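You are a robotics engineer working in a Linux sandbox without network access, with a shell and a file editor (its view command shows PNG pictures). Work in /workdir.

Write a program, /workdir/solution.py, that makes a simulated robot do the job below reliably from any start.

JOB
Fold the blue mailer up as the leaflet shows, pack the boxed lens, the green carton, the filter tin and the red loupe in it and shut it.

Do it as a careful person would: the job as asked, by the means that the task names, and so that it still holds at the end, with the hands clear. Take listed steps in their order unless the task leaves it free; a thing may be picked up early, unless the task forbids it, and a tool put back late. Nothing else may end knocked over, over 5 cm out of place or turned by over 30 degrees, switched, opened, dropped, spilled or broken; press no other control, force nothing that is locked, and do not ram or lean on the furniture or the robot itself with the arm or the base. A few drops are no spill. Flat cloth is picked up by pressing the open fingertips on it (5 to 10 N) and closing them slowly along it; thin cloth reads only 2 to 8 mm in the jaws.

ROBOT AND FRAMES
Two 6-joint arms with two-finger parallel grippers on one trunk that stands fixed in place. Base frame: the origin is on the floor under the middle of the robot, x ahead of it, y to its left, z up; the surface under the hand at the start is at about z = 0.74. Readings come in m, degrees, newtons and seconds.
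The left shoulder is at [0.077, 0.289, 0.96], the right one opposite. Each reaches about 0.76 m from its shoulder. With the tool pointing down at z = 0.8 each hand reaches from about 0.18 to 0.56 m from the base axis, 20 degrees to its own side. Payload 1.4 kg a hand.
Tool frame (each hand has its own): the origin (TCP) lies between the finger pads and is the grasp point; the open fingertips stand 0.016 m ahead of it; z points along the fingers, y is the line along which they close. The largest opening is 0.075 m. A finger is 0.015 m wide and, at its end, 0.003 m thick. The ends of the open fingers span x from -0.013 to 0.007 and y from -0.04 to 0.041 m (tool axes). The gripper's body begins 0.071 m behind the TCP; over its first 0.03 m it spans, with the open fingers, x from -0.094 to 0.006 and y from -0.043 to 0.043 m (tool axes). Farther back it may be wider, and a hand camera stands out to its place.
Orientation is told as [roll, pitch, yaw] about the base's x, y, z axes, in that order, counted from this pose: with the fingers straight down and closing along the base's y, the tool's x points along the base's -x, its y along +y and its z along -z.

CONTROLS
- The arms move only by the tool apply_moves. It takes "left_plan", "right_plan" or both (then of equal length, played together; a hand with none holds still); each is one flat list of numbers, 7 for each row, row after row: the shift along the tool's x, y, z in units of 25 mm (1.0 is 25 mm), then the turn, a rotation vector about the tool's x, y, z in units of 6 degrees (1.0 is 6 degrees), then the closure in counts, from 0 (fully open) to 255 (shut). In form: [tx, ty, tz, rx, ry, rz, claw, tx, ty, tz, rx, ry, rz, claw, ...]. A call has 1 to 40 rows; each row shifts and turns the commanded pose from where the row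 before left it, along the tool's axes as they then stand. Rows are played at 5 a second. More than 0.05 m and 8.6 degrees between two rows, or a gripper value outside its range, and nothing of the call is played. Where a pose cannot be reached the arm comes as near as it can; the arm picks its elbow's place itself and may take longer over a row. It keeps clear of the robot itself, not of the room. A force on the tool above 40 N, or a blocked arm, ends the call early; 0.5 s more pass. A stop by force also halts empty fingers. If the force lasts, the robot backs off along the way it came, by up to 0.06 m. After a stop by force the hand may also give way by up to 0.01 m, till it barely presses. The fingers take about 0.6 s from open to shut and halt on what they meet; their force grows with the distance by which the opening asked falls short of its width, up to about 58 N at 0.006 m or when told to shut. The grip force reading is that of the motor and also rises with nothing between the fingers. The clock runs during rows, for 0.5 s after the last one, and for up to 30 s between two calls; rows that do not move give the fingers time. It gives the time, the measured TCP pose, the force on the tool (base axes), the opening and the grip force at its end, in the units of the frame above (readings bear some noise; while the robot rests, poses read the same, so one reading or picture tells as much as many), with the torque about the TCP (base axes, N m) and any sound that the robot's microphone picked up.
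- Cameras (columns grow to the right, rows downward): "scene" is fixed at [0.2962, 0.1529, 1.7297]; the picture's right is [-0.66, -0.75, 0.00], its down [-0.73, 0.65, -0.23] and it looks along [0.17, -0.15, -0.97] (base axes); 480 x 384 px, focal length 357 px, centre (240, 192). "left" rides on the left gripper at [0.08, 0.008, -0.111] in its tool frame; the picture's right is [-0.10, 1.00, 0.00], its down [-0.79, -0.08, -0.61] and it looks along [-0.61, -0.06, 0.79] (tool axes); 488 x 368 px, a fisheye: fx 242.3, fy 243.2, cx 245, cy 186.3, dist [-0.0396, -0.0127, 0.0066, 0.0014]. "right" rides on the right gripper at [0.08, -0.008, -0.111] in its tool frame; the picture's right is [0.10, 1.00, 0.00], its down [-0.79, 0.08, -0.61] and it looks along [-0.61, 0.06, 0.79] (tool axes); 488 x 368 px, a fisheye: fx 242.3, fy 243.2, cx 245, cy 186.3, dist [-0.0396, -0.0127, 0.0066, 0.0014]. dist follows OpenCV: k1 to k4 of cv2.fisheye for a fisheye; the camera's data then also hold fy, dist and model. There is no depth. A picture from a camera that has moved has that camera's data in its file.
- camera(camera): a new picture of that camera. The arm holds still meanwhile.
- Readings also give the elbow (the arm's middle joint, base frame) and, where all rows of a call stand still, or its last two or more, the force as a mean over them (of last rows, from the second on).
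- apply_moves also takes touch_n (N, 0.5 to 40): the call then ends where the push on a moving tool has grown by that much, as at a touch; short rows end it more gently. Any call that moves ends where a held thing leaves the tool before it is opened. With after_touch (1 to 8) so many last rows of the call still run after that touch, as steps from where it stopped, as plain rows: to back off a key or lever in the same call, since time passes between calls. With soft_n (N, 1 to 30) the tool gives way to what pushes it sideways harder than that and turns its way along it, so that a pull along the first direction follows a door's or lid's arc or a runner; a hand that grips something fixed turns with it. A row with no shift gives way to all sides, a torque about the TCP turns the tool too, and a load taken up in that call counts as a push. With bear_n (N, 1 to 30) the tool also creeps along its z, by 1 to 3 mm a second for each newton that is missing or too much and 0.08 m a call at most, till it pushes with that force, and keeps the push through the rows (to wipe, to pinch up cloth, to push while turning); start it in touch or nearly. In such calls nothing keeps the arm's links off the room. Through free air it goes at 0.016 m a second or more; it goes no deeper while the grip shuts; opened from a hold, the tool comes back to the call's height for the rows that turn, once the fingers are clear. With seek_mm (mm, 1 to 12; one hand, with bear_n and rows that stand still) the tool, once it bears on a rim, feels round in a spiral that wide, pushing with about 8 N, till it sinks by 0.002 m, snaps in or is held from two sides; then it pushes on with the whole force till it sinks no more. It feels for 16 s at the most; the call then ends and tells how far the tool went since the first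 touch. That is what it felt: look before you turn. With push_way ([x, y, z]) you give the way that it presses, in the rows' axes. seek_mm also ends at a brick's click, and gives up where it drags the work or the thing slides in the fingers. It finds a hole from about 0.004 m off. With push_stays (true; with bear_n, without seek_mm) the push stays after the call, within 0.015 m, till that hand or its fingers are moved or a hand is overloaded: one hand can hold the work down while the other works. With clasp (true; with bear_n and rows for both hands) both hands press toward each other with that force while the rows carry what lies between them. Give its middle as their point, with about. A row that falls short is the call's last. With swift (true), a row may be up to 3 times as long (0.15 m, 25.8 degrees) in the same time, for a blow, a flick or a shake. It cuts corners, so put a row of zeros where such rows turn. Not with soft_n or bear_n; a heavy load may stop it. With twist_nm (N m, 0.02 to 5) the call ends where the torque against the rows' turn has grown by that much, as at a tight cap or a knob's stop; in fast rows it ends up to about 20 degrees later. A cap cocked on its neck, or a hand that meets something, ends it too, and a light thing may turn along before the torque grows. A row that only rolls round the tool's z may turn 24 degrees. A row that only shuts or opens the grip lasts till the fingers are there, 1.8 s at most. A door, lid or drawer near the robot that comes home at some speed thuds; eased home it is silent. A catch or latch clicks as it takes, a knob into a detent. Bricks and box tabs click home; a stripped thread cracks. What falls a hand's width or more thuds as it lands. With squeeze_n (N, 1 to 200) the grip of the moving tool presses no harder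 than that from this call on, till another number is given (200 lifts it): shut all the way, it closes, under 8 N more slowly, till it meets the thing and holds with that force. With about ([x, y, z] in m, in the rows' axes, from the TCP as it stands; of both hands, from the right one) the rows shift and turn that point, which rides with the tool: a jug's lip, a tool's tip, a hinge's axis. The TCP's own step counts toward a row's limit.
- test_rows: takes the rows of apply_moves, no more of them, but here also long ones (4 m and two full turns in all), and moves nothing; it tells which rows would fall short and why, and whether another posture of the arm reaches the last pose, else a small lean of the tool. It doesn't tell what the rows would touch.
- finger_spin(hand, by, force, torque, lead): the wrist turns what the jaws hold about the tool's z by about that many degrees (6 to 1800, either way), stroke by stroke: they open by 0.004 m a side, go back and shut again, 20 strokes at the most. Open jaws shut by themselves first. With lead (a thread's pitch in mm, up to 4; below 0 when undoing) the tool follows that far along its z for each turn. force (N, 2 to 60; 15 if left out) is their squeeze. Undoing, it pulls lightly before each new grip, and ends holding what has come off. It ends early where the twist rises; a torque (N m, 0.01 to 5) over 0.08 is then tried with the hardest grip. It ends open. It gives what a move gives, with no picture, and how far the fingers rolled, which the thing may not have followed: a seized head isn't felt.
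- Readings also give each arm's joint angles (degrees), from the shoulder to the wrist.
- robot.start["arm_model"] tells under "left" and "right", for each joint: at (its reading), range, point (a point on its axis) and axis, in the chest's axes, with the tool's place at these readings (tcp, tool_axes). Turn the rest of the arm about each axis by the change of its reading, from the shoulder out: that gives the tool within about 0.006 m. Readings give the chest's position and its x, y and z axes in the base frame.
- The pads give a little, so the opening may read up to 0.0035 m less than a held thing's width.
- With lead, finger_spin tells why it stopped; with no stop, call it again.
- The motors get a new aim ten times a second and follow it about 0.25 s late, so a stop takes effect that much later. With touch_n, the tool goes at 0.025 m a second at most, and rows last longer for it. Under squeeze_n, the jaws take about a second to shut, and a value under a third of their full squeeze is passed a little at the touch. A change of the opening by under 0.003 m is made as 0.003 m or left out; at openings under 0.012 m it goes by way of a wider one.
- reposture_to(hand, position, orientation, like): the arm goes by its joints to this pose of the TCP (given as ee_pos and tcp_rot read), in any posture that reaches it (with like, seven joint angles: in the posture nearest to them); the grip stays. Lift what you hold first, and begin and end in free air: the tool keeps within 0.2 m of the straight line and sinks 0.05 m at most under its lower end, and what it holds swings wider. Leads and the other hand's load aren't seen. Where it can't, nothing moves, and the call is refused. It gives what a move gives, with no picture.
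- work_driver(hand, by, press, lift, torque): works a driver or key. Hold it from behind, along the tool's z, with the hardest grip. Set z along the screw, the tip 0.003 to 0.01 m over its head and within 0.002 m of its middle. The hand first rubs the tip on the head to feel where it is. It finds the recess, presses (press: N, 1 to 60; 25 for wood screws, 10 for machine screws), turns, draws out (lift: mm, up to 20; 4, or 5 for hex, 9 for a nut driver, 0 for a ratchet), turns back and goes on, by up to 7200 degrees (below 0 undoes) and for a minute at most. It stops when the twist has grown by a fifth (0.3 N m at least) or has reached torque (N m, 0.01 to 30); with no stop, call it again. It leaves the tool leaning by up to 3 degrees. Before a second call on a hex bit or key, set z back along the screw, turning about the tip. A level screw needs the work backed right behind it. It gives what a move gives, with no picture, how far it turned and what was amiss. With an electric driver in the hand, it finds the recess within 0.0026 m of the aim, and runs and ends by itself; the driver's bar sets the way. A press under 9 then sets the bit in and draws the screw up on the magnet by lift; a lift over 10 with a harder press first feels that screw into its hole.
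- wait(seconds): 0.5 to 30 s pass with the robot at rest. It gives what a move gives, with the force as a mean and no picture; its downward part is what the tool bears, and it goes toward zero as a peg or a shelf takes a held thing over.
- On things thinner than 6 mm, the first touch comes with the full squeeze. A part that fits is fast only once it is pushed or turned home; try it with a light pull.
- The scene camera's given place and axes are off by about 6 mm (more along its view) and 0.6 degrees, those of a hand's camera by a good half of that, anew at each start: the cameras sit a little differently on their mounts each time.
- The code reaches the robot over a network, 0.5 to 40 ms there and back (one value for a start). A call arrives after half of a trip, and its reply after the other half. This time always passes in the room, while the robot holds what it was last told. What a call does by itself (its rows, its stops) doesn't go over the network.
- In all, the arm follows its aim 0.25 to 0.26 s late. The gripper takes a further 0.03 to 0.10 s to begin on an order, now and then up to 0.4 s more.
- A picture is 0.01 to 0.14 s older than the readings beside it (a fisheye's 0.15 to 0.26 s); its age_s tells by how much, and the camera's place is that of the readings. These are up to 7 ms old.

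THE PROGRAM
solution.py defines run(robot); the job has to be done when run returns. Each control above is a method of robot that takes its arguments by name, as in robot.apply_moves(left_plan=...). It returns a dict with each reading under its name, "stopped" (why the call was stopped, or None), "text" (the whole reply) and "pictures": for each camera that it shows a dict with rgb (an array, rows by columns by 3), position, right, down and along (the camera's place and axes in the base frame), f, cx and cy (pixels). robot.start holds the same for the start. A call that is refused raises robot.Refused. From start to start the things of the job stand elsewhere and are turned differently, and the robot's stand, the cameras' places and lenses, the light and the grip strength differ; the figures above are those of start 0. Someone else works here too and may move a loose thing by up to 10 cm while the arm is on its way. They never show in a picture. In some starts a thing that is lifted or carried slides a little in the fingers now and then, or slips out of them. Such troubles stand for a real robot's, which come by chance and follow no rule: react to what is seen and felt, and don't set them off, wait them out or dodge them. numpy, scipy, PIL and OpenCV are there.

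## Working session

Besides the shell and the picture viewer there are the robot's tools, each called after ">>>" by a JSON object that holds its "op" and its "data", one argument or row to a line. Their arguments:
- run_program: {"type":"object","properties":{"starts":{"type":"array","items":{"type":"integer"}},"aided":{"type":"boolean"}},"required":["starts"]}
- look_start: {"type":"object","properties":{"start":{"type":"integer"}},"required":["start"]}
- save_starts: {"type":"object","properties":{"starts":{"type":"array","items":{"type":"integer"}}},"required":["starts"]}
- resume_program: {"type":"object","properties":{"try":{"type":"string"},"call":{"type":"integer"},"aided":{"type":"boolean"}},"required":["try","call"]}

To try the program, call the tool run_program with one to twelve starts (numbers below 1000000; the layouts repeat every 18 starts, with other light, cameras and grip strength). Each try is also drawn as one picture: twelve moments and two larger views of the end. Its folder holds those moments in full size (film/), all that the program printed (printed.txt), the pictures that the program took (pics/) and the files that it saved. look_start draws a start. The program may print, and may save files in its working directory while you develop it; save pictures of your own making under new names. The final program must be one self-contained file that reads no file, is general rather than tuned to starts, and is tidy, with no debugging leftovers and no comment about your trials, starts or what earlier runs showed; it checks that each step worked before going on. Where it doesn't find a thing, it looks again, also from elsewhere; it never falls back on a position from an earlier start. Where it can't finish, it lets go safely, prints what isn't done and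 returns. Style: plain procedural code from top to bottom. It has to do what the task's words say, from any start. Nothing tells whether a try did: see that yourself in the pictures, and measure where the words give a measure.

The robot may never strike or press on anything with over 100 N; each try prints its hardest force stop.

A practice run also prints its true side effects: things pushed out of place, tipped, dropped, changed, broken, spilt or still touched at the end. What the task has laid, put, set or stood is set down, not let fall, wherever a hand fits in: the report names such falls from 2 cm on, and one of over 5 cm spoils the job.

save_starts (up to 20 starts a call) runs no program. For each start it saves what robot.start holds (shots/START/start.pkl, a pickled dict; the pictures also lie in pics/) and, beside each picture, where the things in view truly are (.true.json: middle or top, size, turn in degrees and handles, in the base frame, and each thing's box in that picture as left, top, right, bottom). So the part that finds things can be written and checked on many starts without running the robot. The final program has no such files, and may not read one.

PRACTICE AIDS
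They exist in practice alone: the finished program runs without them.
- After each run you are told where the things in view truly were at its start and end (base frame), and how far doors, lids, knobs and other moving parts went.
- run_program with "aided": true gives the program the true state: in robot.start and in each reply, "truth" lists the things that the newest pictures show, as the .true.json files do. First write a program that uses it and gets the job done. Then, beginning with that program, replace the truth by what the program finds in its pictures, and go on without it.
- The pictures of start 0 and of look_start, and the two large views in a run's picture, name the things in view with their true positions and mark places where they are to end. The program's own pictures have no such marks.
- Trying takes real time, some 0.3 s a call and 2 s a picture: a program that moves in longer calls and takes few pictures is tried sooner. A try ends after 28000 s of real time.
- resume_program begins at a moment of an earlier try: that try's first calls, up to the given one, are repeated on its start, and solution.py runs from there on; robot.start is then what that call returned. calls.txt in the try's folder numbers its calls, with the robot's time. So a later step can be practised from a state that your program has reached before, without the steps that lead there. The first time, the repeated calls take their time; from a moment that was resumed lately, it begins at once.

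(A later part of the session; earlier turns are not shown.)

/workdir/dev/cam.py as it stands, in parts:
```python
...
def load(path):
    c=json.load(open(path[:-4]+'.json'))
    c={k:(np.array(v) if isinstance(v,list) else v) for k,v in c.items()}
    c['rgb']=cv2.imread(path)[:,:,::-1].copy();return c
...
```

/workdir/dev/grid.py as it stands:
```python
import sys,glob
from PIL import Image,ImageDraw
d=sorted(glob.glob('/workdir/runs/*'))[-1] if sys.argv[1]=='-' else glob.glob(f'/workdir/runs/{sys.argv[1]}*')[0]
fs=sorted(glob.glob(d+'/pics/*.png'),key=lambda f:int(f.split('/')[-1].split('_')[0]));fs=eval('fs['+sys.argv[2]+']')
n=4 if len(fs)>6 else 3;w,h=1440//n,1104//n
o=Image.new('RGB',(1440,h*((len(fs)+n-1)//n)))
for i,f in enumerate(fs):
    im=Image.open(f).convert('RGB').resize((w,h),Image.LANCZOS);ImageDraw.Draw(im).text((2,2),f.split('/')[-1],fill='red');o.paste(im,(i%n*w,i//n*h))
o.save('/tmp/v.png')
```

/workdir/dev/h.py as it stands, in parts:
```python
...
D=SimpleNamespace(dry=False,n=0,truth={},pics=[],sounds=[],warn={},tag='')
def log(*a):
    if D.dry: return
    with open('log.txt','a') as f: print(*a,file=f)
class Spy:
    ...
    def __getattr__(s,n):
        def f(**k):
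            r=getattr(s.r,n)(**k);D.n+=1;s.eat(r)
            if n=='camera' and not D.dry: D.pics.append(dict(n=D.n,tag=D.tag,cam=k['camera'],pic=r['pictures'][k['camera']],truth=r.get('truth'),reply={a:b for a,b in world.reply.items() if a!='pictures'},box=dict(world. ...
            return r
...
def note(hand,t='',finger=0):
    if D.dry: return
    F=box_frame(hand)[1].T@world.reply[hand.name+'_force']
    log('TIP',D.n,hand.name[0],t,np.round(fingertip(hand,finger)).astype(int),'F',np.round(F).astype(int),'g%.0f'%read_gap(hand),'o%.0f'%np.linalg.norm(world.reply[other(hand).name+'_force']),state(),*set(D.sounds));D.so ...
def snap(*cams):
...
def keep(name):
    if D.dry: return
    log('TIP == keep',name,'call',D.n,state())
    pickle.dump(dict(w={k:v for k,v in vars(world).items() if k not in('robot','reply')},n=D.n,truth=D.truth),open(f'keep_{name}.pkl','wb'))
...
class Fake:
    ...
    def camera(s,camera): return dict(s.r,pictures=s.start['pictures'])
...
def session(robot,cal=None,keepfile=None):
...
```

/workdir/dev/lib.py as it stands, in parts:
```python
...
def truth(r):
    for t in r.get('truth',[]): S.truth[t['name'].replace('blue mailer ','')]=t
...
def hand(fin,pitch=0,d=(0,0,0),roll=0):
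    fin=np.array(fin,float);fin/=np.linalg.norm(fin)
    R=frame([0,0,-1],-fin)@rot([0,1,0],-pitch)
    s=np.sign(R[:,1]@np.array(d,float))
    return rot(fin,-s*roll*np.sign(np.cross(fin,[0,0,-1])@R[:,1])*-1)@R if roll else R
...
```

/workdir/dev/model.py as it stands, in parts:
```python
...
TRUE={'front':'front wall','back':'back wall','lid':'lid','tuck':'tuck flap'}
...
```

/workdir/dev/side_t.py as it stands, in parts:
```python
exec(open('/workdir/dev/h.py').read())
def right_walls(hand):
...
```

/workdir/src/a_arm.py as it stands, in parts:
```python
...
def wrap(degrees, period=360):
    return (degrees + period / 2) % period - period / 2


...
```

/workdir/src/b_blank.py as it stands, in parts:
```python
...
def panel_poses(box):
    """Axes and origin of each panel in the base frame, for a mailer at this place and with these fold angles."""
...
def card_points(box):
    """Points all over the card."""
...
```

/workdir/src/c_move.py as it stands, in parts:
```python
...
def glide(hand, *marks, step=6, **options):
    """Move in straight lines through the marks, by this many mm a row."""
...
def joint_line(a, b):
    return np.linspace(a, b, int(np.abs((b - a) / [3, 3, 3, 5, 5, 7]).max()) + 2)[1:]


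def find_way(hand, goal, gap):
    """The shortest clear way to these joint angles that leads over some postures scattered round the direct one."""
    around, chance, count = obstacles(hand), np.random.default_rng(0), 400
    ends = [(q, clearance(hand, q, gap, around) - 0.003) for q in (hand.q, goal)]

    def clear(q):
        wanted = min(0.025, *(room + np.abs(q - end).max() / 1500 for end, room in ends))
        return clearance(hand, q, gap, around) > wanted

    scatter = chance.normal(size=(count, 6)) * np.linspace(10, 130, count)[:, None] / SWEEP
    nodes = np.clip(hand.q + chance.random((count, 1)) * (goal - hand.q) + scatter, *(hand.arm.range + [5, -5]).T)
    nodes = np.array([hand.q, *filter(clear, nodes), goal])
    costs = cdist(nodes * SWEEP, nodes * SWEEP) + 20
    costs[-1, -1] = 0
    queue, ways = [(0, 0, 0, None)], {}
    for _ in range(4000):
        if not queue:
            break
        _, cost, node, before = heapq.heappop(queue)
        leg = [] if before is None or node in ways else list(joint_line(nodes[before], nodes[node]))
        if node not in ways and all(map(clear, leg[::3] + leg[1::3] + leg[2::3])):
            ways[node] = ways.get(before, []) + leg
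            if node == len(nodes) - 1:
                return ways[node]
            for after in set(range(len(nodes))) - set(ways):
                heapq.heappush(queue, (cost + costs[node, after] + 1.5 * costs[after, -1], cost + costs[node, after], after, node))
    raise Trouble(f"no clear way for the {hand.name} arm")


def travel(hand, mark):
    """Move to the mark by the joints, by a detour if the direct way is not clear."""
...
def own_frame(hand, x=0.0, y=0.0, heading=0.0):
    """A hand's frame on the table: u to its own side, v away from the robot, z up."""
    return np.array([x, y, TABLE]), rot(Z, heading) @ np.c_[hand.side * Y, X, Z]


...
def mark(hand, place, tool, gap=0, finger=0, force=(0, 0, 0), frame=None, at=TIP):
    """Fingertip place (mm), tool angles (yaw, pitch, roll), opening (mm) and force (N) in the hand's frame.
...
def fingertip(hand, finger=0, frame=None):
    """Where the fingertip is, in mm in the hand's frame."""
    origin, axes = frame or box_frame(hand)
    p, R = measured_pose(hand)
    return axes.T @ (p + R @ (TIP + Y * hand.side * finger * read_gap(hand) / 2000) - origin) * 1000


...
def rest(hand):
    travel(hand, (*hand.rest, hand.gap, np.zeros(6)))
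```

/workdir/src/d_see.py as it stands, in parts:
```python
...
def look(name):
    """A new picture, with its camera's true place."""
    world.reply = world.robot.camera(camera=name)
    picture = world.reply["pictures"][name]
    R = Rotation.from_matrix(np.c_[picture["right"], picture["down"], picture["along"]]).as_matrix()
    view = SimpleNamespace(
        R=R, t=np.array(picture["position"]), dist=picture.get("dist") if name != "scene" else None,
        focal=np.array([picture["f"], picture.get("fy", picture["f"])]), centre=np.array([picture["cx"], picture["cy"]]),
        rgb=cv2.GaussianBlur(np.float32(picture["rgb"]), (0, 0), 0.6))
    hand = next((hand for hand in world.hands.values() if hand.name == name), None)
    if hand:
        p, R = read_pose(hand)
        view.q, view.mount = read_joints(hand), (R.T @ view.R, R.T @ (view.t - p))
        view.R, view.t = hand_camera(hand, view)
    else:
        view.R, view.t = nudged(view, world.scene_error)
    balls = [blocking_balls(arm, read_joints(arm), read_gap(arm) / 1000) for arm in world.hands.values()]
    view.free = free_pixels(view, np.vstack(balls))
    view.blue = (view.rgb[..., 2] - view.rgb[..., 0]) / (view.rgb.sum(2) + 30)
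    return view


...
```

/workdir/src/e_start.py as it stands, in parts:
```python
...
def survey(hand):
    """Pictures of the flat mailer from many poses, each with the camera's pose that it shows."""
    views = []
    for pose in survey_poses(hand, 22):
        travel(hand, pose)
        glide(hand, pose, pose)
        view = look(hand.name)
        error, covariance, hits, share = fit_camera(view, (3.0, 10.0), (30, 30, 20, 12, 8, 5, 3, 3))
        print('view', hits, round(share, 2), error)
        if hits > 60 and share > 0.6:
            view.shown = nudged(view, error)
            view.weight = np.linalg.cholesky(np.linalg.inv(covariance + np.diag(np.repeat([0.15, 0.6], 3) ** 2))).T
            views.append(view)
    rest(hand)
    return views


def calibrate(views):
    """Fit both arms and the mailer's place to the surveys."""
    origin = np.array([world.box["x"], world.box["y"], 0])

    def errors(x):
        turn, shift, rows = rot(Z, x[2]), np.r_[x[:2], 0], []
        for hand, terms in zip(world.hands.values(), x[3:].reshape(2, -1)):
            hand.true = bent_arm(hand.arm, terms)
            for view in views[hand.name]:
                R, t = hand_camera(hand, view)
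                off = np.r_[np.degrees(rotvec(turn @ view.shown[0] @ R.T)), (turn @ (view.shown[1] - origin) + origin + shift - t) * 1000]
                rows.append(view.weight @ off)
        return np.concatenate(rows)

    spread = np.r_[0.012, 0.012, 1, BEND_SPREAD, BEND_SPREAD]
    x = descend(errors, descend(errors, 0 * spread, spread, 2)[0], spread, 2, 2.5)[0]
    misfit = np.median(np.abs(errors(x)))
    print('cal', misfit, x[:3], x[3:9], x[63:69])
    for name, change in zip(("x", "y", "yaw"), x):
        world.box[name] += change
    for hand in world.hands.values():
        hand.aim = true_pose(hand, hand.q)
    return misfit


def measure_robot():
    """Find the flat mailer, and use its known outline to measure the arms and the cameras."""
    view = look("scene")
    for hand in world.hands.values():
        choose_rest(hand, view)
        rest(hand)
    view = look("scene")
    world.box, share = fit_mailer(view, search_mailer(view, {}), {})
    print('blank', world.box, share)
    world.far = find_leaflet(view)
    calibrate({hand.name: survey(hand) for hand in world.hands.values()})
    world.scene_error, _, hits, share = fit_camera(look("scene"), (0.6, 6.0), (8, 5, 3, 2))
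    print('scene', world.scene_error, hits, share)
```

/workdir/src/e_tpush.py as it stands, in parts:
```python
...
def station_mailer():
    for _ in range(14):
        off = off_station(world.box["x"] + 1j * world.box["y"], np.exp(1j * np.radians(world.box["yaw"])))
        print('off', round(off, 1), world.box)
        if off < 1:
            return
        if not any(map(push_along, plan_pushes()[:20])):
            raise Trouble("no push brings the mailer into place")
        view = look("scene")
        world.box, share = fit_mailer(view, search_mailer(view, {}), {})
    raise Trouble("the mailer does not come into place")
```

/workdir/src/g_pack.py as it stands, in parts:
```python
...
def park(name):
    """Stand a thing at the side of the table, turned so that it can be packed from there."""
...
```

```bash
cd /workdir; cat >> dev/h.py <<'EOF'
PIV={'front':(0,-59),'back':(0,59),'lid':(0,117.3),'tuck':(0,232),'fear':(90,-88.3),'bear':(90,88.3),'outer':(93,0),'top':(151.5,0),'inner':(158,0),'wing':(82,173)}
def true_state(T,fresh=None):
    """pose and angles in the true base frame"""
    m=T['blue mailer'];ang={n:T[w]['now'] for n,w in _m.TRUE.items() if w in T};P=panel_poses(dict(x=0,y=0,yaw=0,**ang));A=[[0,0]];B=[m['centre'][:2]]
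    for n,w in _m.TRUE.items():
        if w in T and (fresh is None or w in fresh) and (n in('front','back','outerL','outerR') or abs(ang.get(PANELS[n].parent,0))+abs(ang.get(PANELS[PANELS[n].parent].parent,0))+abs(ang.get('back',0))*(n in('tuck','wingL','wingR'))<1):
            p=PIV[n.rstrip('LR')];A.append((P[n][0]@[p[0]*(-1 if n[-1]=='L' else 1)/1e3,p[1]/1e3,0]+P[n][1])[:2]);B.append(T[w]['pivot'][:2])
    A=np.array(A);B=np.array(B);a=A-A.mean(0);b=B-B.mean(0)
    yaw=np.degrees(np.arctan2((a[:,0]*b[:,1]-a[:,1]*b[:,0]).sum(),(a*b).sum())) if len(A)>3 else m['yaw']
    yaw=m['yaw']+np.clip(wrap(yaw-m['yaw']),-.5,.5);c=(B.mean(0)-rot(Z,yaw)[:2,:2]@A.mean(0));c=m['centre'][:2]+np.clip(c-m['centre'][:2],-5e-4,5e-4)
    return dict(x=c[0],y=c[1],yaw=yaw,**ang)
def to_mine(x,y,yaw):
    d,s=getattr(world,'gauge',(0,np.zeros(2)));return (*(rot(Z,d)[:2,:2]@[x,y]+s),yaw+d)
def truth_box():
    b=true_state(D.truth,D.fresh);b['x'],b['y'],b['yaw']=to_mine(b['x'],b['y'],b['yaw']);return b
def set_gauge():
    if D.dry: return
    b=true_state(D.truth,D.fresh);d=wrap(world.box['yaw']-b['yaw']);world.gauge=(d,np.array([world.box['x'],world.box['y']])-rot(Z,d)[:2,:2]@[b['x'],b['y']])
    log('TIP gauge %.1f %.1f yaw %.2f far %.3f'%((world.box['x']-b['x'])*1e3,(world.box['y']-b['y'])*1e3,d,world.far))
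def true_box():
    if not D.dry: world.box.update(truth_box());true_items()
def true_items():
    for n in ITEMS:
        if n in D.truth: world.items[n]=to_mine(*D.truth[n]['centre'][:2],D.truth[n]['yaw'])
D.fresh=None
_look=look
def look(name):
    v=_look(name)
    if not D.dry:
        if world.reply.get('truth'): D.fresh={t['name'].replace('blue mailer ','') for t in world.reply['truth']}
        D.pics[-1].update(view={k:x for k,x in vars(v).items() if k not in('rgb','blue','free')},free=np.packbits(v.free>0),gauge=getattr(world,'gauge',None),all=dict(D.truth),items=dict(world.items))
    return v
def snap(*cams):
    for c in cams or ('scene',): look(c)
EOF
python3 - <<'EOF'
p='/workdir/dev/h.py';s=open(p).read()
s=s.replace("reply={a:b for a,b in world.reply.items() if a!='pictures'}","reply={a:b for a,b in world.reply.items() if a not in('pictures','truth','text')}")
open(p,'w').write(s)
p='/workdir/src/e_start.py';s=open(p).read()
s=s.replace("        print('view', hits, round(share, 2), error)\n","        log('view', hits, round(share, 2), error)\n").replace("    print('cal', misfit, x[:3], x[3:9], x[63:69])","    log('TIP cal', round(misfit, 2), [len(v) for v in views.values()], x[:3], x[3:9].round(1), x[63:69].round(1))").replace("    print('blank', world.box, share)\n","").replace("print('scene', world.scene_error, hits, share)","log('TIP scene', world.scene_error.round(1), hits, round(share, 2))")
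open(p,'w').write(s)
p='/workdir/src/e_tpush.py';s=open(p).read()
s=s.replace("print('off', round(off, 1), world.box)","log('TIP off', round(off, 1), *(round(world.box[k], 3) for k in ('x', 'y', 'yaw')))")
open(p,'w').write(s)
p='/workdir/src/g_pack.py';s=open(p).read()
s=s.replace("print(","log('TIP',")
open(p,'w').write(s)
EOF
cat > t.sh <<'EOF'
#!/bin/bash
# t.sh [N]: logs of the last N runs
for d in $(ls -d /workdir/runs/*|tail -${1:-1}); do echo "# $d"; grep -h TIP $d/log.txt | sed 's/TIP //; s/  */ /g; s/\[ /[/g' | grep -E "${2:-.}"; done
EOF
cat > solution.py <<'EOF'
exec(open('/workdir/dev/h.py').read())
def clear_table():
    for name in ITEMS:
        if abs(world.items[name][1])<0.34 or cKDTree(card_points(world.box)[:,:2]).query(world.items[name][:2])[0]<0.07:
            park(name);snap();true_items()
def run(robot):
  with session(robot) as (L,R):
    measure_robot();set_gauge();true_items();keep('cal')
    clear_table();keep('clear')
    station_mailer();keep('station')
if __name__=='__main__': run(Fake(4))
EOF
cd /tmp && time python3 /workdir/solution.py
```

```text
TIP FAIL Trouble the mailer does not come into place | station_mailer:91 |  l:[333. -65. 170.] F[-0.9, -0.7, -0.1] q[-16.   1. 116.  59.  90.   1.]  r:[396. -51. 170.] F[-0.4, -0.2, 0.7] q[-16.  -3. 122.  50.  87.   0.]
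real	1m25.138s
user	1m21.720s
sys	0m3.943s
```

>>> {"op": "run_program", "data": {
  "starts": [0,1,10],
  "aided": true
}}

```text
start 0: the program ran to its end; ended at 0 s after 1 calls; force stops 0; side effects: none; picture: runs/078_start0/film.png
truly, at the start (base frame, m): blue mailer middle [0.554, -0.024, 0.741], turned 78.0 degrees; boxed lens middle [0.384, 0.222, 0.753], turned -65.0 degrees; blue mailer inside top [0.55, -0.023, 0.743], turned 78.0 degrees; green carton middle [0.519, 0.338, 0.751], turned 26.0 degrees; filter tin middle [0.403, -0.342, 0.75], turned 164.0 degrees; red loupe middle [0.544, -0.312, 0.754], turned -17.0 degrees; blue mailer right lid wing middle [0.402, 0.113, 0.741], turned to 0.0 degrees (shut 90.0, open 0.0); blue mailer tuck flap middle [0.302, 0.028, 0.741], turned to -0.0 degrees (shut 90.0, open 0.0); blue mailer lid middle [0.383, 0.011, 0.741], turned to -0.0 degrees (shut 90.0, open 0.0); blue mailer right back ear middle [0.492, 0.107, 0.741], turned to 0.0 degrees (shut 90.0, open 0.0); blue mailer left lid wing middle [0.361, -0.09, 0.741], turned to 0.0 degrees (shut 90.0, open 0.0); blue mailer back wall middle [0.467, -0.006, 0.741], turned to -0.0 degrees (shut 90.0, open 0.0); blue mailer left back ear middle [0.446, -0.12, 0.741], turned to 0.0 degrees (shut 90.0, open 0.0); blue mailer right outer wall middle [0.578, 0.096, 0.741], turned to -0.0 degrees (shut 90.0, open 0.0); blue mailer right wall top middle [0.585, 0.128, 0.741], turned to 0.0 degrees (shut 90.0, open 0.0); blue mailer right inner wall middle [0.591, 0.159, 0.741], turned to 0.0 degrees (shut 90.0, open 0.0)
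truly, at the end (base frame, m): blue mailer middle [0.554, -0.024, 0.741], turned 78.0 degrees; boxed lens middle [0.384, 0.222, 0.753], turned -65.0 degrees; blue mailer inside top [0.55, -0.023, 0.743], turned 78.0 degrees; green carton middle [0.519, 0.338, 0.751], turned 26.0 degrees; filter tin middle [0.403, -0.342, 0.75], turned 164.0 degrees; red loupe middle [0.544, -0.312, 0.754], turned -17.0 degrees; blue mailer right lid wing middle [0.402, 0.113, 0.741], turned to 0.0 degrees (shut 90.0, open 0.0); blue mailer tuck flap middle [0.302, 0.028, 0.741], turned to -0.0 degrees (shut 90.0, open 0.0); blue mailer lid middle [0.383, 0.011, 0.741], turned to -0.0 degrees (shut 90.0, open 0.0); blue mailer right back ear middle [0.492, 0.107, 0.741], turned to 0.0 degrees (shut 90.0, open 0.0); blue mailer left lid wing middle [0.361, -0.09, 0.741], turned to 0.0 degrees (shut 90.0, open 0.0); blue mailer back wall middle [0.467, -0.006, 0.741], turned to -0.0 degrees (shut 90.0, open 0.0); blue mailer left back ear middle [0.446, -0.12, 0.741], turned to 0.0 degrees (shut 90.0, open 0.0); blue mailer right outer wall middle [0.578, 0.096, 0.741], turned to -0.0 degrees (shut 90.0, open 0.0); blue mailer right wall top middle [0.585, 0.128, 0.741], turned to 0.0 degrees (shut 90.0, open 0.0); blue mailer right inner wall middle [0.591, 0.159, 0.741], turned to 0.0 degrees (shut 90.0, open 0.0)
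truly, parts that move: blue mailer right lid wing turns from 90 (shut) to 0 (open) degrees: 0 at the start, 0 to 0 on the way, 0 at the end; blue mailer tuck flap turns from 90 (shut) to 0 (open) degrees: -0 at the start, -0 to -0 on the way, -0 at the end; blue mailer lid turns from 90 (shut) to 0 (open) degrees: -0 at the start, -0 to -0 on the way, -0 at the end; blue mailer right back ear turns from 90 (shut) to 0 (open) degrees: 0 at the start, 0 to 0 on the way, 0 at the end; blue mailer left lid wing turns from 90 (shut) to 0 (open) degrees: 0 at the start, 0 to 0 on the way, 0 at the end; blue mailer back wall turns from 90 (shut) to 0 (open) degrees: -0 at the start, -0 to -0 on the way, -0 at the end; blue mailer left back ear turns from 90 (shut) to 0 (open) degrees: 0 at the start, 0 to 0 on the way, 0 at the end; blue mailer right outer wall turns from 90 (shut) to 0 (open) degrees: -0 at the start, -0 to -0 on the way, -0 at the end

start 1: the program ran to its end; ended at 0 s after 1 calls; force stops 0; side effects: none; picture: runs/078_start1/film.png
truly, at the start (base frame, m): blue mailer middle [0.426, 0.044, 0.741], turned 145.0 degrees; boxed lens middle [0.304, 0.465, 0.753], turned 174.0 degrees; blue mailer inside top [0.424, 0.041, 0.743], turned 145.0 degrees; green carton middle [0.387, 0.293, 0.751], turned -65.0 degrees; filter tin middle [0.238, -0.251, 0.75], turned 77.0 degrees; red loupe middle [0.368, -0.317, 0.754], turned 46.0 degrees; blue mailer right lid wing middle [0.24, -0.039, 0.741], turned to 0.0 degrees (shut 90.0, open 0.0); blue mailer lid middle [0.325, -0.098, 0.741], turned to -0.0 degrees (shut 90.0, open 0.0); blue mailer right back ear middle [0.281, 0.041, 0.741], turned to 0.0 degrees (shut 90.0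, open 0.0); blue mailer right wall top middle [0.3, 0.134, 0.741], turned to 0.0 degrees (shut 90.0, open 0.0); blue mailer right inner wall middle [0.274, 0.152, 0.741], turned to 0.0 degrees (shut 90.0, open 0.0); blue mailer tuck flap middle [0.277, -0.165, 0.741], turned to -0.0 degrees (shut 90.0, open 0.0); blue mailer right outer wall middle [0.326, 0.115, 0.741], turned to -0.0 degrees (shut 90.0, open 0.0); blue mailer back wall middle [0.375, -0.028, 0.741], turned to -0.0 degrees (shut 90.0, open 0.0); blue mailer right front ear middle [0.382, 0.182, 0.741], turned to -0.0 degrees (shut 90.0, open 0.0); blue mailer left lid wing middle [0.408, -0.159, 0.741], turned to 0.0 degrees (shut 90.0, open 0.0)
truly, at the end (base frame, m): blue mailer middle [0.426, 0.044, 0.741], turned 145.0 degrees; boxed lens middle [0.304, 0.465, 0.753], turned 174.0 degrees; blue mailer inside top [0.424, 0.041, 0.743], turned 145.0 degrees; green carton middle [0.387, 0.293, 0.751], turned -65.0 degrees; filter tin middle [0.238, -0.251, 0.75], turned 77.0 degrees; red loupe middle [0.368, -0.317, 0.754], turned 46.0 degrees; blue mailer right lid wing middle [0.24, -0.039, 0.741], turned to 0.0 degrees (shut 90.0, open 0.0); blue mailer lid middle [0.325, -0.098, 0.741], turned to -0.0 degrees (shut 90.0, open 0.0); blue mailer right back ear middle [0.281, 0.041, 0.741], turned to 0.0 degrees (shut 90.0, open 0.0); blue mailer right inner wall middle [0.274, 0.152, 0.741], turned to 0.0 degrees (shut 90.0, open 0.0); blue mailer right wall top middle [0.3, 0.134, 0.741], turned to 0.0 degrees (shut 90.0, open 0.0); blue mailer tuck flap middle [0.277, -0.165, 0.741], turned to -0.0 degrees (shut 90.0, open 0.0); blue mailer right outer wall middle [0.326, 0.115, 0.741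], turned to -0.0 degrees (shut 90.0, open 0.0); blue mailer back wall middle [0.375, -0.028, 0.741], turned to -0.0 degrees (shut 90.0, open 0.0); blue mailer right front ear middle [0.382, 0.182, 0.741], turned to -0.0 degrees (shut 90.0, open 0.0); blue mailer left lid wing middle [0.408, -0.159, 0.741], turned to 0.0 degrees (shut 90.0, open 0.0)
truly, parts that move: blue mailer right lid wing turns from 90 (shut) to 0 (open) degrees: 0 at the start, 0 to 0 on the way, 0 at the end; blue mailer lid turns from 90 (shut) to 0 (open) degrees: -0 at the start, -0 to -0 on the way, -0 at the end; blue mailer right back ear turns from 90 (shut) to 0 (open) degrees: 0 at the start, 0 to 0 on the way, 0 at the end; blue mailer right wall top turns from 90 (shut) to 0 (open) degrees: 0 at the start, 0 to 0 on the way, 0 at the end; blue mailer right inner wall turns from 90 (shut) to 0 (open) degrees: 0 at the start, 0 to 0 on the way, 0 at the end; blue mailer tuck flap turns from 90 (shut) to 0 (open) degrees: -0 at the start, -0 to -0 on the way, -0 at the end; blue mailer right outer wall turns from 90 (shut) to 0 (open) degrees: -0 at the start, -0 to -0 on the way, -0 at the end; blue mailer back wall turns from 90 (shut) to 0 (open) degrees: -0 at the start, -0 to -0 on the way, -0 at the end

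start 10: the program ran to its end; ended at 0 s after 1 calls; force stops 0; side effects: none; picture: runs/078_start10/film.png
truly, at the start (base frame, m): blue mailer middle [0.377, -0.048, 0.741], turned -102.0 degrees; boxed lens middle [0.492, 0.329, 0.753], turned -46.0 degrees; blue mailer inside top [0.381, -0.049, 0.743], turned -102.0 degrees; green carton middle [0.586, 0.184, 0.751], turned 20.0 degrees; filter tin middle [0.408, -0.352, 0.75], turned -168.0 degrees; red loupe middle [0.522, -0.463, 0.754], turned -145.0 degrees; blue mailer right inner wall middle [0.339, -0.231, 0.741], turned to 0.0 degrees (shut 90.0, open 0.0); blue mailer right wall top middle [0.346, -0.199, 0.741], turned to 0.0 degrees (shut 90.0, open 0.0); blue mailer right outer wall middle [0.352, -0.168, 0.741], turned to -0.0 degrees (shut 90.0, open 0.0); blue mailer right front ear middle [0.269, -0.144, 0.741], turned to -0.0 degrees (shut 90.0, open 0.0); blue mailer right back ear middle [0.438, -0.179, 0.741], turned to 0.0 degrees (shut 90.0, open 0.0); blue mailer front wall middle [0.291, -0.03, 0.741], turned to -0.0 degrees (shut 90.0, open 0.0); blue mailer right lid wing middle [0.528, -0.185, 0.741], turned to 0.0 degrees (shut 90.0, open 0.0); blue mailer back wall middle [0.464, -0.066, 0.741], turned to -0.0 degrees (shut 90.0, open 0.0); blue mailer lid middle [0.548, -0.083, 0.741], turned to -0.0 degrees (shut 90.0, open 0.0); blue mailer left outer wall middle [0.402, 0.072, 0.741], turned to -0.0 degrees (shut 90.0, open 0.0)
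truly, at the end (base frame, m): blue mailer middle [0.377, -0.048, 0.741], turned -102.0 degrees; boxed lens middle [0.492, 0.329, 0.753], turned -46.0 degrees; blue mailer inside top [0.381, -0.049, 0.743], turned -102.0 degrees; green carton middle [0.586, 0.184, 0.751], turned 20.0 degrees; filter tin middle [0.408, -0.352, 0.75], turned -168.0 degrees; red loupe middle [0.522, -0.463, 0.754], turned -145.0 degrees; blue mailer right inner wall middle [0.339, -0.231, 0.741], turned to 0.0 degrees (shut 90.0, open 0.0); blue mailer right wall top middle [0.346, -0.199, 0.741], turned to 0.0 degrees (shut 90.0, open 0.0); blue mailer right outer wall middle [0.352, -0.168, 0.741], turned to -0.0 degrees (shut 90.0, open 0.0); blue mailer right front ear middle [0.269, -0.144, 0.741], turned to -0.0 degrees (shut 90.0, open 0.0); blue mailer right back ear middle [0.438, -0.179, 0.741], turned to 0.0 degrees (shut 90.0, open 0.0); blue mailer front wall middle [0.291, -0.03, 0.741], turned to -0.0 degrees (shut 90.0, open 0.0); blue mailer right lid wing middle [0.528, -0.185, 0.741], turned to 0.0 degrees (shut 90.0, open 0.0); blue mailer back wall middle [0.464, -0.066, 0.741], turned to -0.0 degrees (shut 90.0, open 0.0); blue mailer lid middle [0.548, -0.083, 0.741], turned to -0.0 degrees (shut 90.0, open 0.0); blue mailer left outer wall middle [0.402, 0.072, 0.741], turned to -0.0 degrees (shut 90.0, open 0.0)
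truly, parts that move: blue mailer right inner wall turns from 90 (shut) to 0 (open) degrees: 0 at the start, 0 to 0 on the way, 0 at the end; blue mailer right wall top turns from 90 (shut) to 0 (open) degrees: 0 at the start, 0 to 0 on the way, 0 at the end; blue mailer right outer wall turns from 90 (shut) to 0 (open) degrees: -0 at the start, -0 to -0 on the way, -0 at the end; blue mailer right front ear turns from 90 (shut) to 0 (open) degrees: -0 at the start, -0 to -0 on the way, -0 at the end; blue mailer right back ear turns from 90 (shut) to 0 (open) degrees: 0 at the start, 0 to 0 on the way, 0 at the end; blue mailer front wall turns from 90 (shut) to 0 (open) degrees: -0 at the start, -0 to -0 on the way, -0 at the end; blue mailer right lid wing turns from 90 (shut) to 0 (open) degrees: 0 at the start, 0 to 0 on the way, 0 at the end; blue mailer back wall turns from 90 (shut) to 0 (open) degrees: -0 at the start, -0 to -0 on the way, -0 at the end
```

```bash
cd /workdir; ./t.sh 3
```

```text
# /workdir/runs/078_start0
FAIL KeyError 'left_tcp_rot' | read_pose:14 < read_joints:19 < look:19 < look:174 < measure_robot:84 | X=554 Y=-24 yaw=78
# /workdir/runs/078_start1
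FAIL KeyError 'left_tcp_rot' | read_pose:14 < read_joints:19 < look:19 < look:174 < measure_robot:84 | X=426 Y=44 yaw=145
# /workdir/runs/078_start10
FAIL KeyError 'left_tcp_rot' | read_pose:14 < read_joints:19 < look:19 < look:174 < measure_robot:84 | X=377 Y=-48 yaw=-102
```

```bash
cd /workdir; python3 - <<'EOF'
p='/workdir/src/d_see.py';s=open(p).read()
s=s.replace('''    world.reply = world.robot.camera(camera=name)
    picture = world.reply["pictures"][name]''','''    picture = world.robot.camera(camera=name)["pictures"][name]''')
open(p,'w').write(s)
p='/workdir/dev/h.py';s=open(p).read()
s=s.replace("if world.reply.get('truth'): D.fresh={t['name'].replace('blue mailer ','') for t in world.reply['truth']}","if D.pics[-1]['truth']: D.fresh={t['name'].replace('blue mailer ','') for t in D.pics[-1]['truth']}")
open(p,'w').write(s)
EOF
```

```text
(no output)
```

>>> {"op": "run_program", "data": {
  "starts": [0],
  "aided": true
}}

```text
start 0: the program ran to its end; ended at 483 s after 216 calls; force stops 0; side effects: none; picture: runs/079_start0/film.png
truly, at the start (base frame, m): blue mailer middle [0.554, -0.024, 0.741], turned 78.0 degrees; boxed lens middle [0.384, 0.222, 0.753], turned -65.0 degrees; blue mailer inside top [0.55, -0.023, 0.743], turned 78.0 degrees; green carton middle [0.519, 0.338, 0.751], turned 26.0 degrees; filter tin middle [0.403, -0.342, 0.75], turned 164.0 degrees; red loupe middle [0.544, -0.312, 0.754], turned -17.0 degrees; blue mailer right lid wing middle [0.402, 0.113, 0.741], turned to 0.0 degrees (shut 90.0, open 0.0); blue mailer tuck flap middle [0.302, 0.028, 0.741], turned to -0.0 degrees (shut 90.0, open 0.0); blue mailer lid middle [0.383, 0.011, 0.741], turned to -0.0 degrees (shut 90.0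, open 0.0); blue mailer right back ear middle [0.492, 0.107, 0.741], turned to 0.0 degrees (shut 90.0, open 0.0); blue mailer left lid wing middle [0.361, -0.09, 0.741], turned to 0.0 degrees (shut 90.0, open 0.0); blue mailer back wall middle [0.467, -0.006, 0.741], turned to -0.0 degrees (shut 90.0, open 0.0); blue mailer left back ear middle [0.446, -0.12, 0.741], turned to 0.0 degrees (shut 90.0, open 0.0); blue mailer right outer wall middle [0.578, 0.096, 0.741], turned to -0.0 degrees (shut 90.0, open 0.0); blue mailer right wall top middle [0.585, 0.128, 0.741], turned to 0.0 degrees (shut 90.0, open 0.0); blue mailer right inner wall middle [0.591, 0.159, 0.741], turned to 0.0 degrees (shut 90.0, open 0.0)
truly, at the end (base frame, m): blue mailer middle [0.392, -0.018, 0.742], turned -9.0 degrees; boxed lens middle [0.54, 0.243, 0.753], turned -63.0 degrees; blue mailer inside top [0.393, -0.014, 0.743], turned -9.0 degrees; green carton middle [0.519, 0.338, 0.751], turned 26.0 degrees; filter tin middle [0.373, -0.409, 0.75], turned -66.0 degrees; red loupe middle [0.552, -0.414, 0.754], turned -46.0 degrees; blue mailer tuck flap middle [0.432, 0.236, 0.742], turned to 0.1 degrees (shut 90.0, open 0.0); blue mailer left lid wing middle [0.317, 0.172, 0.742], turned to 0.0 degrees (shut 90.0, open 0.0); blue mailer lid middle [0.419, 0.155, 0.741], turned to 0.0 degrees (shut 90.0, open 0.0); blue mailer left back ear middle [0.291, 0.086, 0.742], turned to 0.0 degrees (shut 90.0, open 0.0); blue mailer front wall middle [0.378, -0.104, 0.742], turned to -0.0 degrees (shut 90.0, open 0.0); blue mailer left front ear middle [0.264, -0.085, 0.742], turned to 0.0 degrees (shut 90.0, open 0.0); blue mailer back wall middle [0.406, 0.069, 0.742], turned to 0.0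 degrees (shut 90.0, open 0.0); blue mailer right lid wing middle [0.522, 0.14, 0.742], turned to 0.0 degrees (shut 90.0, open 0.0); blue mailer right front ear middle [0.493, -0.121, 0.742], turned to -0.0 degrees (shut 90.0, open 0.0); blue mailer left wall top middle [0.239, 0.007, 0.742], turned to -0.0 degrees (shut 90.0, open 0.0)
truly, parts that move: blue mailer right lid wing turns from 90 (shut) to 0 (open) degrees: 0 at the start, 0 to 0.1 on the way, 0 at the end; blue mailer tuck flap turns from 90 (shut) to 0 (open) degrees: -0 at the start, -0.1 to 0.1 on the way, 0.1 at the end; blue mailer lid turns from 90 (shut) to 0 (open) degrees: -0 at the start, -0 to -0 on the way, 0 at the end; blue mailer right back ear turns from 90 (shut) to 0 (open) degrees: 0 at the start, 0 to 0.5 on the way, 0.5 at the end; blue mailer left lid wing turns from 90 (shut) to 0 (open) degrees: 0 at the start, 0 to 0 on the way, 0 at the end; blue mailer back wall turns from 90 (shut) to 0 (open) degrees: -0 at the start, -0 to -0 on the way, 0 at the end; blue mailer left back ear turns from 90 (shut) to 0 (open) degrees: 0 at the start, 0 to 0 on the way, 0 at the end; blue mailer right outer wall turns from 90 (shut) to 0 (open) degrees: -0 at the start, -0 to -0 on the way, 0 at the end
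```

```bash
cd /workdir; ./t.sh; grep view runs/079*/log.txt | awk '{printf "%s/%s ",$2,$3}'
```

```text
# /workdir/runs/079_start0
cal 0.52 [22, 18] [0.004 0.006 1.12 ] [-1.8 0.6 -0.1 -0.3 -1.3 -1.3] [1.6 0.3 0.1 -4.8 0.4 -0.8]
scene [-0.1 0.3 1. 3.8 5. 11.7] 342 1.0
gauge 6.9 12.1 yaw 1.47 far 0.690
== keep cal call 139 X=554 Y=-24 yaw=78
park red loupe 64.5 right 60 30 [0.57 -0.4 0.74] 30
143 r grip [285 52 7] F [-1 -1 0] g36 o1 
144 r lifted [306 38 101] F [-1 -1 0] g36 o2 
park boxed lens 62.08901936448018 left 296.46848942619624 15 [0.39 0.4 0.74] 60
154 l grip [209 -216 7] F [0 0 0] g0 o1 
155 l lifted [225 -230 108] F [0 0 -1] g0 o1 
park filter tin 65.32058290354195 right -100 0 [0.39 -0.4 0.74] 30
165 r grip [341 -85 4] F [-1 1 1] g44 o1 
166 r lifted [322 -86 104] F [0 0 -1] g44 o1 
== keep clear call 172 
off 19.9 0.561 -0.012 79.865
174 r pushed [159 -162 50] F [1 1 0] g0 o1 X=474 Y=19 yaw=41
off 11.7 0.48 0.029 42.663
178 r pushed [-23 -121 48] F [0 0 0] g0 o1 X=389 Y=88 yaw=18
off 8.7 0.393 0.097 19.143
182 l pushed [165 118 52] F [0 0 -1] g0 o1 X=403 Y=4 yaw=6
off 4.0 0.409 0.013 6.908
186 l pushed [257 87 49] F [0 2 0] g0 o1 X=401 Y=-5 yaw=4
off 3.4 0.408 0.004 5.204
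190 l pushed [-96 -96 47] F [-1 1 -1] g0 o1 X=397 Y=7 yaw=2
off 3.4 0.404 0.015 3.19
194 r pushed [-256 -31 42] F [0 1 0] g0 o1 X=408 Y=1 yaw=-6
off 2.4 0.414 0.009 -4.578
198 l pushed [192 112 47] F [0 0 0] g0 o1 
off 2.4 0.414 0.009 -4.71
202 l pushed [193 111 47] F [0 1 -1] g0 o1 Y=-1
off 2.3 0.413 0.007 -4.962
206 l pushed [193 112 46] F [-1 0 0] g0 o1 X=396 Y=-15 yaw=-8
off 1.2 0.403 -0.007 -6.675
210 l pushed [208 116 46] F [-1 0 0] g0 o1 X=394 Y=-18
off 1.0 0.401 -0.009 -7.166
214 r pushed [93 139 48] F [-2 1 -1] g0 o1 X=392
off 0.9 0.399 -0.009 -7.651
== keep station call 216 
273/0.93 286/0.96 231/0.93 188/0.95 279/0.98 285/0.98 182/0.92 248/0.92 180/0.93 255/0.88 191/0.86 232/0.93 262/0.94 186/0.96 169/0.98 234/0.98 222/1.0 253/0.86 220/0.9 146/0.95 228/0.92 190/0.93 282/0.95 278/0.94 262/0.98 213/0.95 294/0.97 296/0.99 53/0.26 266/0.92 54/0.32 229/0.9 50/0.22 190/0.92 232/0.96 196/0.98 167/0.99 243/0.98 186/1.0 250/0.94 228/0.92 133/0.84 220/0.98 50/0.21 
```

```bash
cd /workdir; python3 - <<'EOF'
import pickle
P=pickle.load(open('runs/079_start0/pics.pkl','rb'));old=None
for p in P:
    t=[t for t in p['truth'] or [] if t['name']=='boxed lens']
    if t and t[0]['centre']!=old: old=t[0]['centre'];print(p['n'],p['cam'],old,t[0]['yaw'],p['reply']['left_ee_pos'])
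print([(p['n'],p['cam']) for p in P[46:58]])
EOF
sed -n '1p;20p;70p;138,140p;149,156p' runs/079_start0/calls.txt; ls -l --time-style=full-iso runs/079_start0 | cut -c33-; python3 dev/grid.py - 48:56
```

```text
1 scene [0.384, 0.222, 0.753] -65.0 [0.3121, 0.1189, 0.953]
156 left [0.48, 0.206, 0.753] -67.0 [0.373, 0.2412, 0.8597]
176 scene [0.485, 0.209, 0.753] -77.0 [0.3038, 0.3585, 0.9215]
180 scene [0.485, 0.256, 0.753] -101.0 [0.3036, 0.3583, 0.9218]
184 scene [0.528, 0.239, 0.753] -74.0 [0.3055, 0.359, 0.923]
192 scene [0.532, 0.241, 0.753] -68.0 [0.3052, 0.3623, 0.9226]
196 scene [0.54, 0.242, 0.753] -63.0 [0.3043, 0.3626, 0.9225]
204 scene [0.54, 0.243, 0.753] -63.0 [0.3073, 0.3586, 0.9206]
[(139, 'scene'), (141, 'right'), (145, 'right'), (150, 'scene'), (152, 'left'), (156, 'left'), (161, 'scene'), (163, 'right'), (167, 'right'), (172, 'scene'), (176, 'scene'), (180, 'scene')]
1 0.0 s camera
20 28.4 s apply_moves
70 97.7 s camera
138 193.8 s apply_moves
139 203.4 s camera
140 210.3 s apply_moves
149 235.8 s apply_moves
150 235.8 s camera
151 241.7 s apply_moves
152 241.7 s camera
153 245.5 s apply_moves
154 252.0 s apply_moves
155 254.9 s apply_moves
156 254.9 s camera

7 1970-01-01 00:00:00.000000000 +0000 calls.txt
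6 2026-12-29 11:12:15.547551702 +0000 film
8 1970-01-01 00:00:00.000000000 +0000 film.png
8 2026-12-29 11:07:34.279362027 +0000 keep_cal.pkl
8 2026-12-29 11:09:00.867766777 +0000 keep_clear.pkl
6 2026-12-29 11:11:54.693848529 +0000 keep_station.pkl
6 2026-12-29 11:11:54.693305020 +0000 log.txt
6 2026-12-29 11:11:54.349944193 +0000 pics
3 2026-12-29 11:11:54.719552637 +0000 pics.pkl
0 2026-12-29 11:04:27.305694915 +0000 printed.txt
7 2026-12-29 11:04:27.029472769 +0000 solution.py
```

View /tmp/v.png

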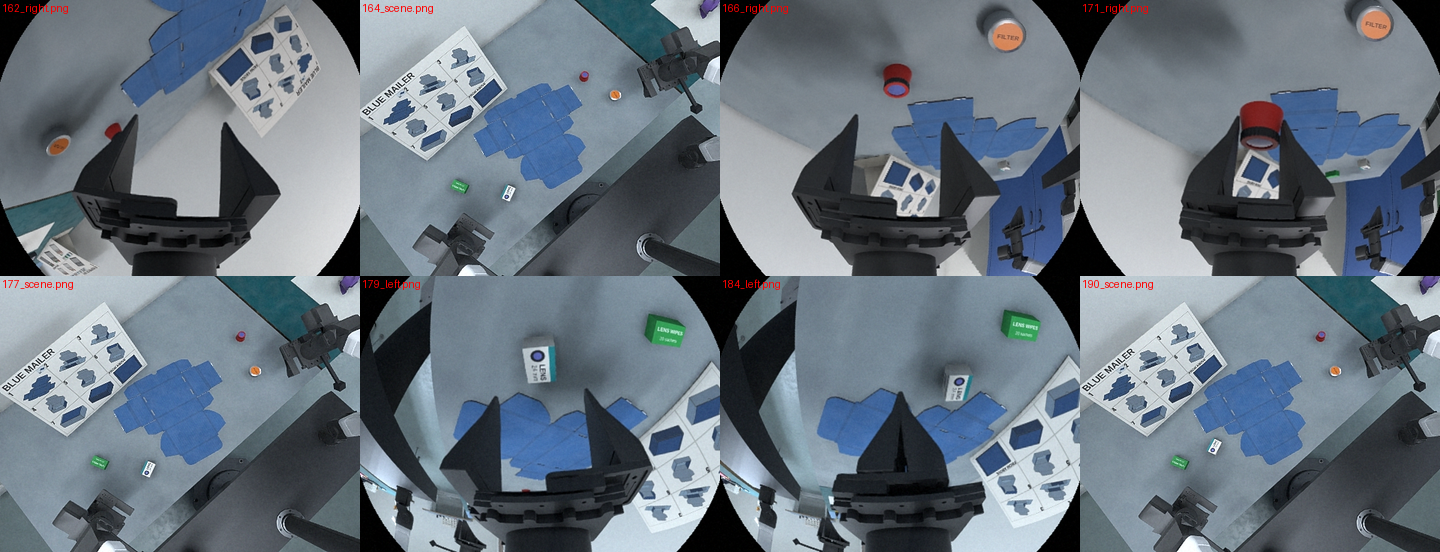

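```bash
cd /workdir; cat > solution.py <<'EOF'
exec(open('/workdir/dev/h.py').read())
def run(robot):
  with session(robot,keepfile=('079','station')) as (L,R):
    for h in (L,R):
        out=[]
        for u,v,tool in [(0,390,(0,10,0)),(0,390,(0,10,45)),(0,390,(90,42,0)),(0,390,(0,42,0)),(-100,390,(30,25,0)),(100,520,(0,30,0)),(150,400,(0,15,40)),(150,400,(0,0,12)),(130,320,(60,25,0))]:
            f=own_frame(h);m=lambda z,F=0:mark(h,(u,v,z),tool,force=(0,0,-F),frame=f)
            try: travel(h,m(35))
            except Trouble: continue
            glide(h,m(15));a=fingertip(h,0,f)[2]-15
            glide(h,m(2),m(2,4));out.append(f'{tool}:{a:.1f},{fingertip(h,0,f)[2]-3:.1f},F{world.reply[h.name+"_force"][2]:.0f}')
            glide(h,m(35))
        log('TIP',h.name,*out);rest(h)
if __name__=='__main__': run(Fake(0))
EOF
python3 - <<'EOF'
p='/workdir/src/c_move.py';s=open(p).read()
s=s.replace('''    scatter = chance.normal''','''    if all(map(clear, joint_line(hand.q, goal))):
        return joint_line(hand.q, goal)
    scatter = chance.normal''')
open(p,'w').write(s)
EOF
cd /tmp && python3 /workdir/solution.py
```

```text
(no output)
```

>>> {"op": "resume_program", "data": {
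  "try": "079_start0",
  "call": 216,
  "aided": true
}}

```text
start 0: the program ran to its end; ended at 644 s after 75 calls; force stops 0; side effects: none; picture: runs/080_start0/film.png
truly, at the start (base frame, m): blue mailer middle [0.554, -0.024, 0.741], turned 78.0 degrees; boxed lens middle [0.384, 0.222, 0.753], turned -65.0 degrees; blue mailer inside top [0.55, -0.023, 0.743], turned 78.0 degrees; green carton middle [0.519, 0.338, 0.751], turned 26.0 degrees; filter tin middle [0.403, -0.342, 0.75], turned 164.0 degrees; red loupe middle [0.544, -0.312, 0.754], turned -17.0 degrees; blue mailer right lid wing middle [0.402, 0.113, 0.741], turned to 0.0 degrees (shut 90.0, open 0.0); blue mailer tuck flap middle [0.302, 0.028, 0.741], turned to -0.0 degrees (shut 90.0, open 0.0); blue mailer lid middle [0.383, 0.011, 0.741], turned to -0.0 degrees (shut 90.0, open 0.0); blue mailer right back ear middle [0.492, 0.107, 0.741], turned to 0.0 degrees (shut 90.0, open 0.0); blue mailer left lid wing middle [0.361, -0.09, 0.741], turned to 0.0 degrees (shut 90.0, open 0.0); blue mailer back wall middle [0.467, -0.006, 0.741], turned to -0.0 degrees (shut 90.0, open 0.0); blue mailer left back ear middle [0.446, -0.12, 0.741], turned to 0.0 degrees (shut 90.0, open 0.0); blue mailer right outer wall middle [0.578, 0.096, 0.741], turned to -0.0 degrees (shut 90.0, open 0.0); blue mailer right wall top middle [0.585, 0.128, 0.741], turned to 0.0 degrees (shut 90.0, open 0.0); blue mailer right inner wall middle [0.591, 0.159, 0.741], turned to 0.0 degrees (shut 90.0, open 0.0)
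truly, at the end (base frame, m): blue mailer middle [0.391, -0.017, 0.742], turned -9.0 degrees; boxed lens middle [0.54, 0.243, 0.753], turned -63.0 degrees; blue mailer inside top [0.391, -0.013, 0.743], turned -9.0 degrees; green carton middle [0.519, 0.338, 0.751], turned 26.0 degrees; filter tin middle [0.373, -0.409, 0.75], turned -66.0 degrees; red loupe middle [0.552, -0.414, 0.754], turned -46.0 degrees; blue mailer tuck flap middle [0.429, 0.237, 0.742], turned to 0.1 degrees (shut 90.0, open 0.0); blue mailer left lid wing middle [0.315, 0.172, 0.742], turned to 0.0 degrees (shut 90.0, open 0.0); blue mailer lid middle [0.417, 0.155, 0.742], turned to 0.0 degrees (shut 90.0, open 0.0); blue mailer left back ear middle [0.289, 0.086, 0.742], turned to 0.0 degrees (shut 90.0, open 0.0); blue mailer front wall middle [0.378, -0.104, 0.742], turned to 0.0 degrees (shut 90.0, open 0.0); blue mailer left front ear middle [0.263, -0.085, 0.742], turned to 0.0 degrees (shut 90.0, open 0.0); blue mailer right lid wing middle [0.519, 0.141, 0.742], turned to 0.0 degrees (shut 90.0, open 0.0); blue mailer back wall middle [0.404, 0.07, 0.742], turned to -0.0 degrees (shut 90.0, open 0.0); blue mailer right front ear middle [0.493, -0.12, 0.741], turned to -0.0 degrees (shut 90.0, open 0.0); blue mailer left wall top middle [0.238, 0.006, 0.742], turned to -0.0 degrees (shut 90.0, open 0.0)
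truly, parts that move: blue mailer right lid wing turns from 90 (shut) to 0 (open) degrees: 0 at the start, 0 to 0.1 on the way, 0 at the end; blue mailer tuck flap turns from 90 (shut) to 0 (open) degrees: -0 at the start, -0.1 to 0.1 on the way, 0.1 at the end; blue mailer lid turns from 90 (shut) to 0 (open) degrees: -0 at the start, -0 to -0 on the way, 0 at the end; blue mailer right back ear turns from 90 (shut) to 0 (open) degrees: 0 at the start, 0 to 0.5 on the way, 0.5 at the end; blue mailer left lid wing turns from 90 (shut) to 0 (open) degrees: 0 at the start, 0 to 0 on the way, 0 at the end; blue mailer back wall turns from 90 (shut) to 0 (open) degrees: -0 at the start, -0 to -0 on the way, -0 at the end; blue mailer left back ear turns from 90 (shut) to 0 (open) degrees: 0 at the start, 0 to 0 on the way, 0 at the end; blue mailer right outer wall turns from 90 (shut) to 0 (open) degrees: -0 at the start, -0 to -0 on the way, 0 at the end
```

```bash
cd /workdir; ./t.sh
```

```text
# /workdir/runs/080_start0
left (0, 10, 0):-3.2,3.1,F10 (0, 10, 45):-5.0,2.9,F6 (90, 42, 0):-1.9,3.1,F9 (0, 42, 0):-3.3,3.3,F10 (30, 25, 0):-3.9,2.8,F8 (0, 30, 0):-2.6,-0.4,F8 (0, 15, 40):-3.7,3.0,F7 (0, 0, 12):-1.8,3.0,F10 (60, 25, 0):-2.2,3.7,F16
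right (0, 10, 0):-2.0,4.0,F9 (0, 10, 45):-2.7,2.8,F6 (90, 42, 0):-3.2,3.2,F11 (0, 42, 0):-3.1,4.4,F9 (30, 25, 0):-2.4,3.6,F8 (0, 30, 0):-2.9,3.0,F9 (0, 15, 40):-2.3,0.7,F6 (0, 0, 12):-1.7,0.8,F8 (60, 25, 0):-2.8,1.2,F17
```

```bash
cd /workdir; cat > solution.py <<'EOF'
exec(open('/workdir/dev/h.py').read())
def run(robot):
  with session(robot,cal='B4') as (L,R):
    rest(L);rest(R)
    for h in (L,R):
        out=[]
        for u,v,tool in [(0,390,(0,10,0)),(0,390,(0,10,45)),(0,390,(90,42,0)),(0,390,(0,42,0))]:
            f=own_frame(h);m=lambda z,F=0:mark(h,(u,v,z),tool,force=(0,0,-F),frame=f)
            travel(h,m(35))
            glide(h,m(15));a=fingertip(h,0,f)[2]-15
            glide(h,m(2),m(2,4));out.append(f'{tool}:{a:.1f},{fingertip(h,0,f)[2]-3:.1f},F{world.reply[h.name+"_force"][2]:.0f}')
            glide(h,m(35))
        log('TIP',h.name,*out);rest(h)
if __name__=='__main__': run(Fake(4))
EOF
cd /tmp && python3 /workdir/solution.py
```

```text
(no output)
```

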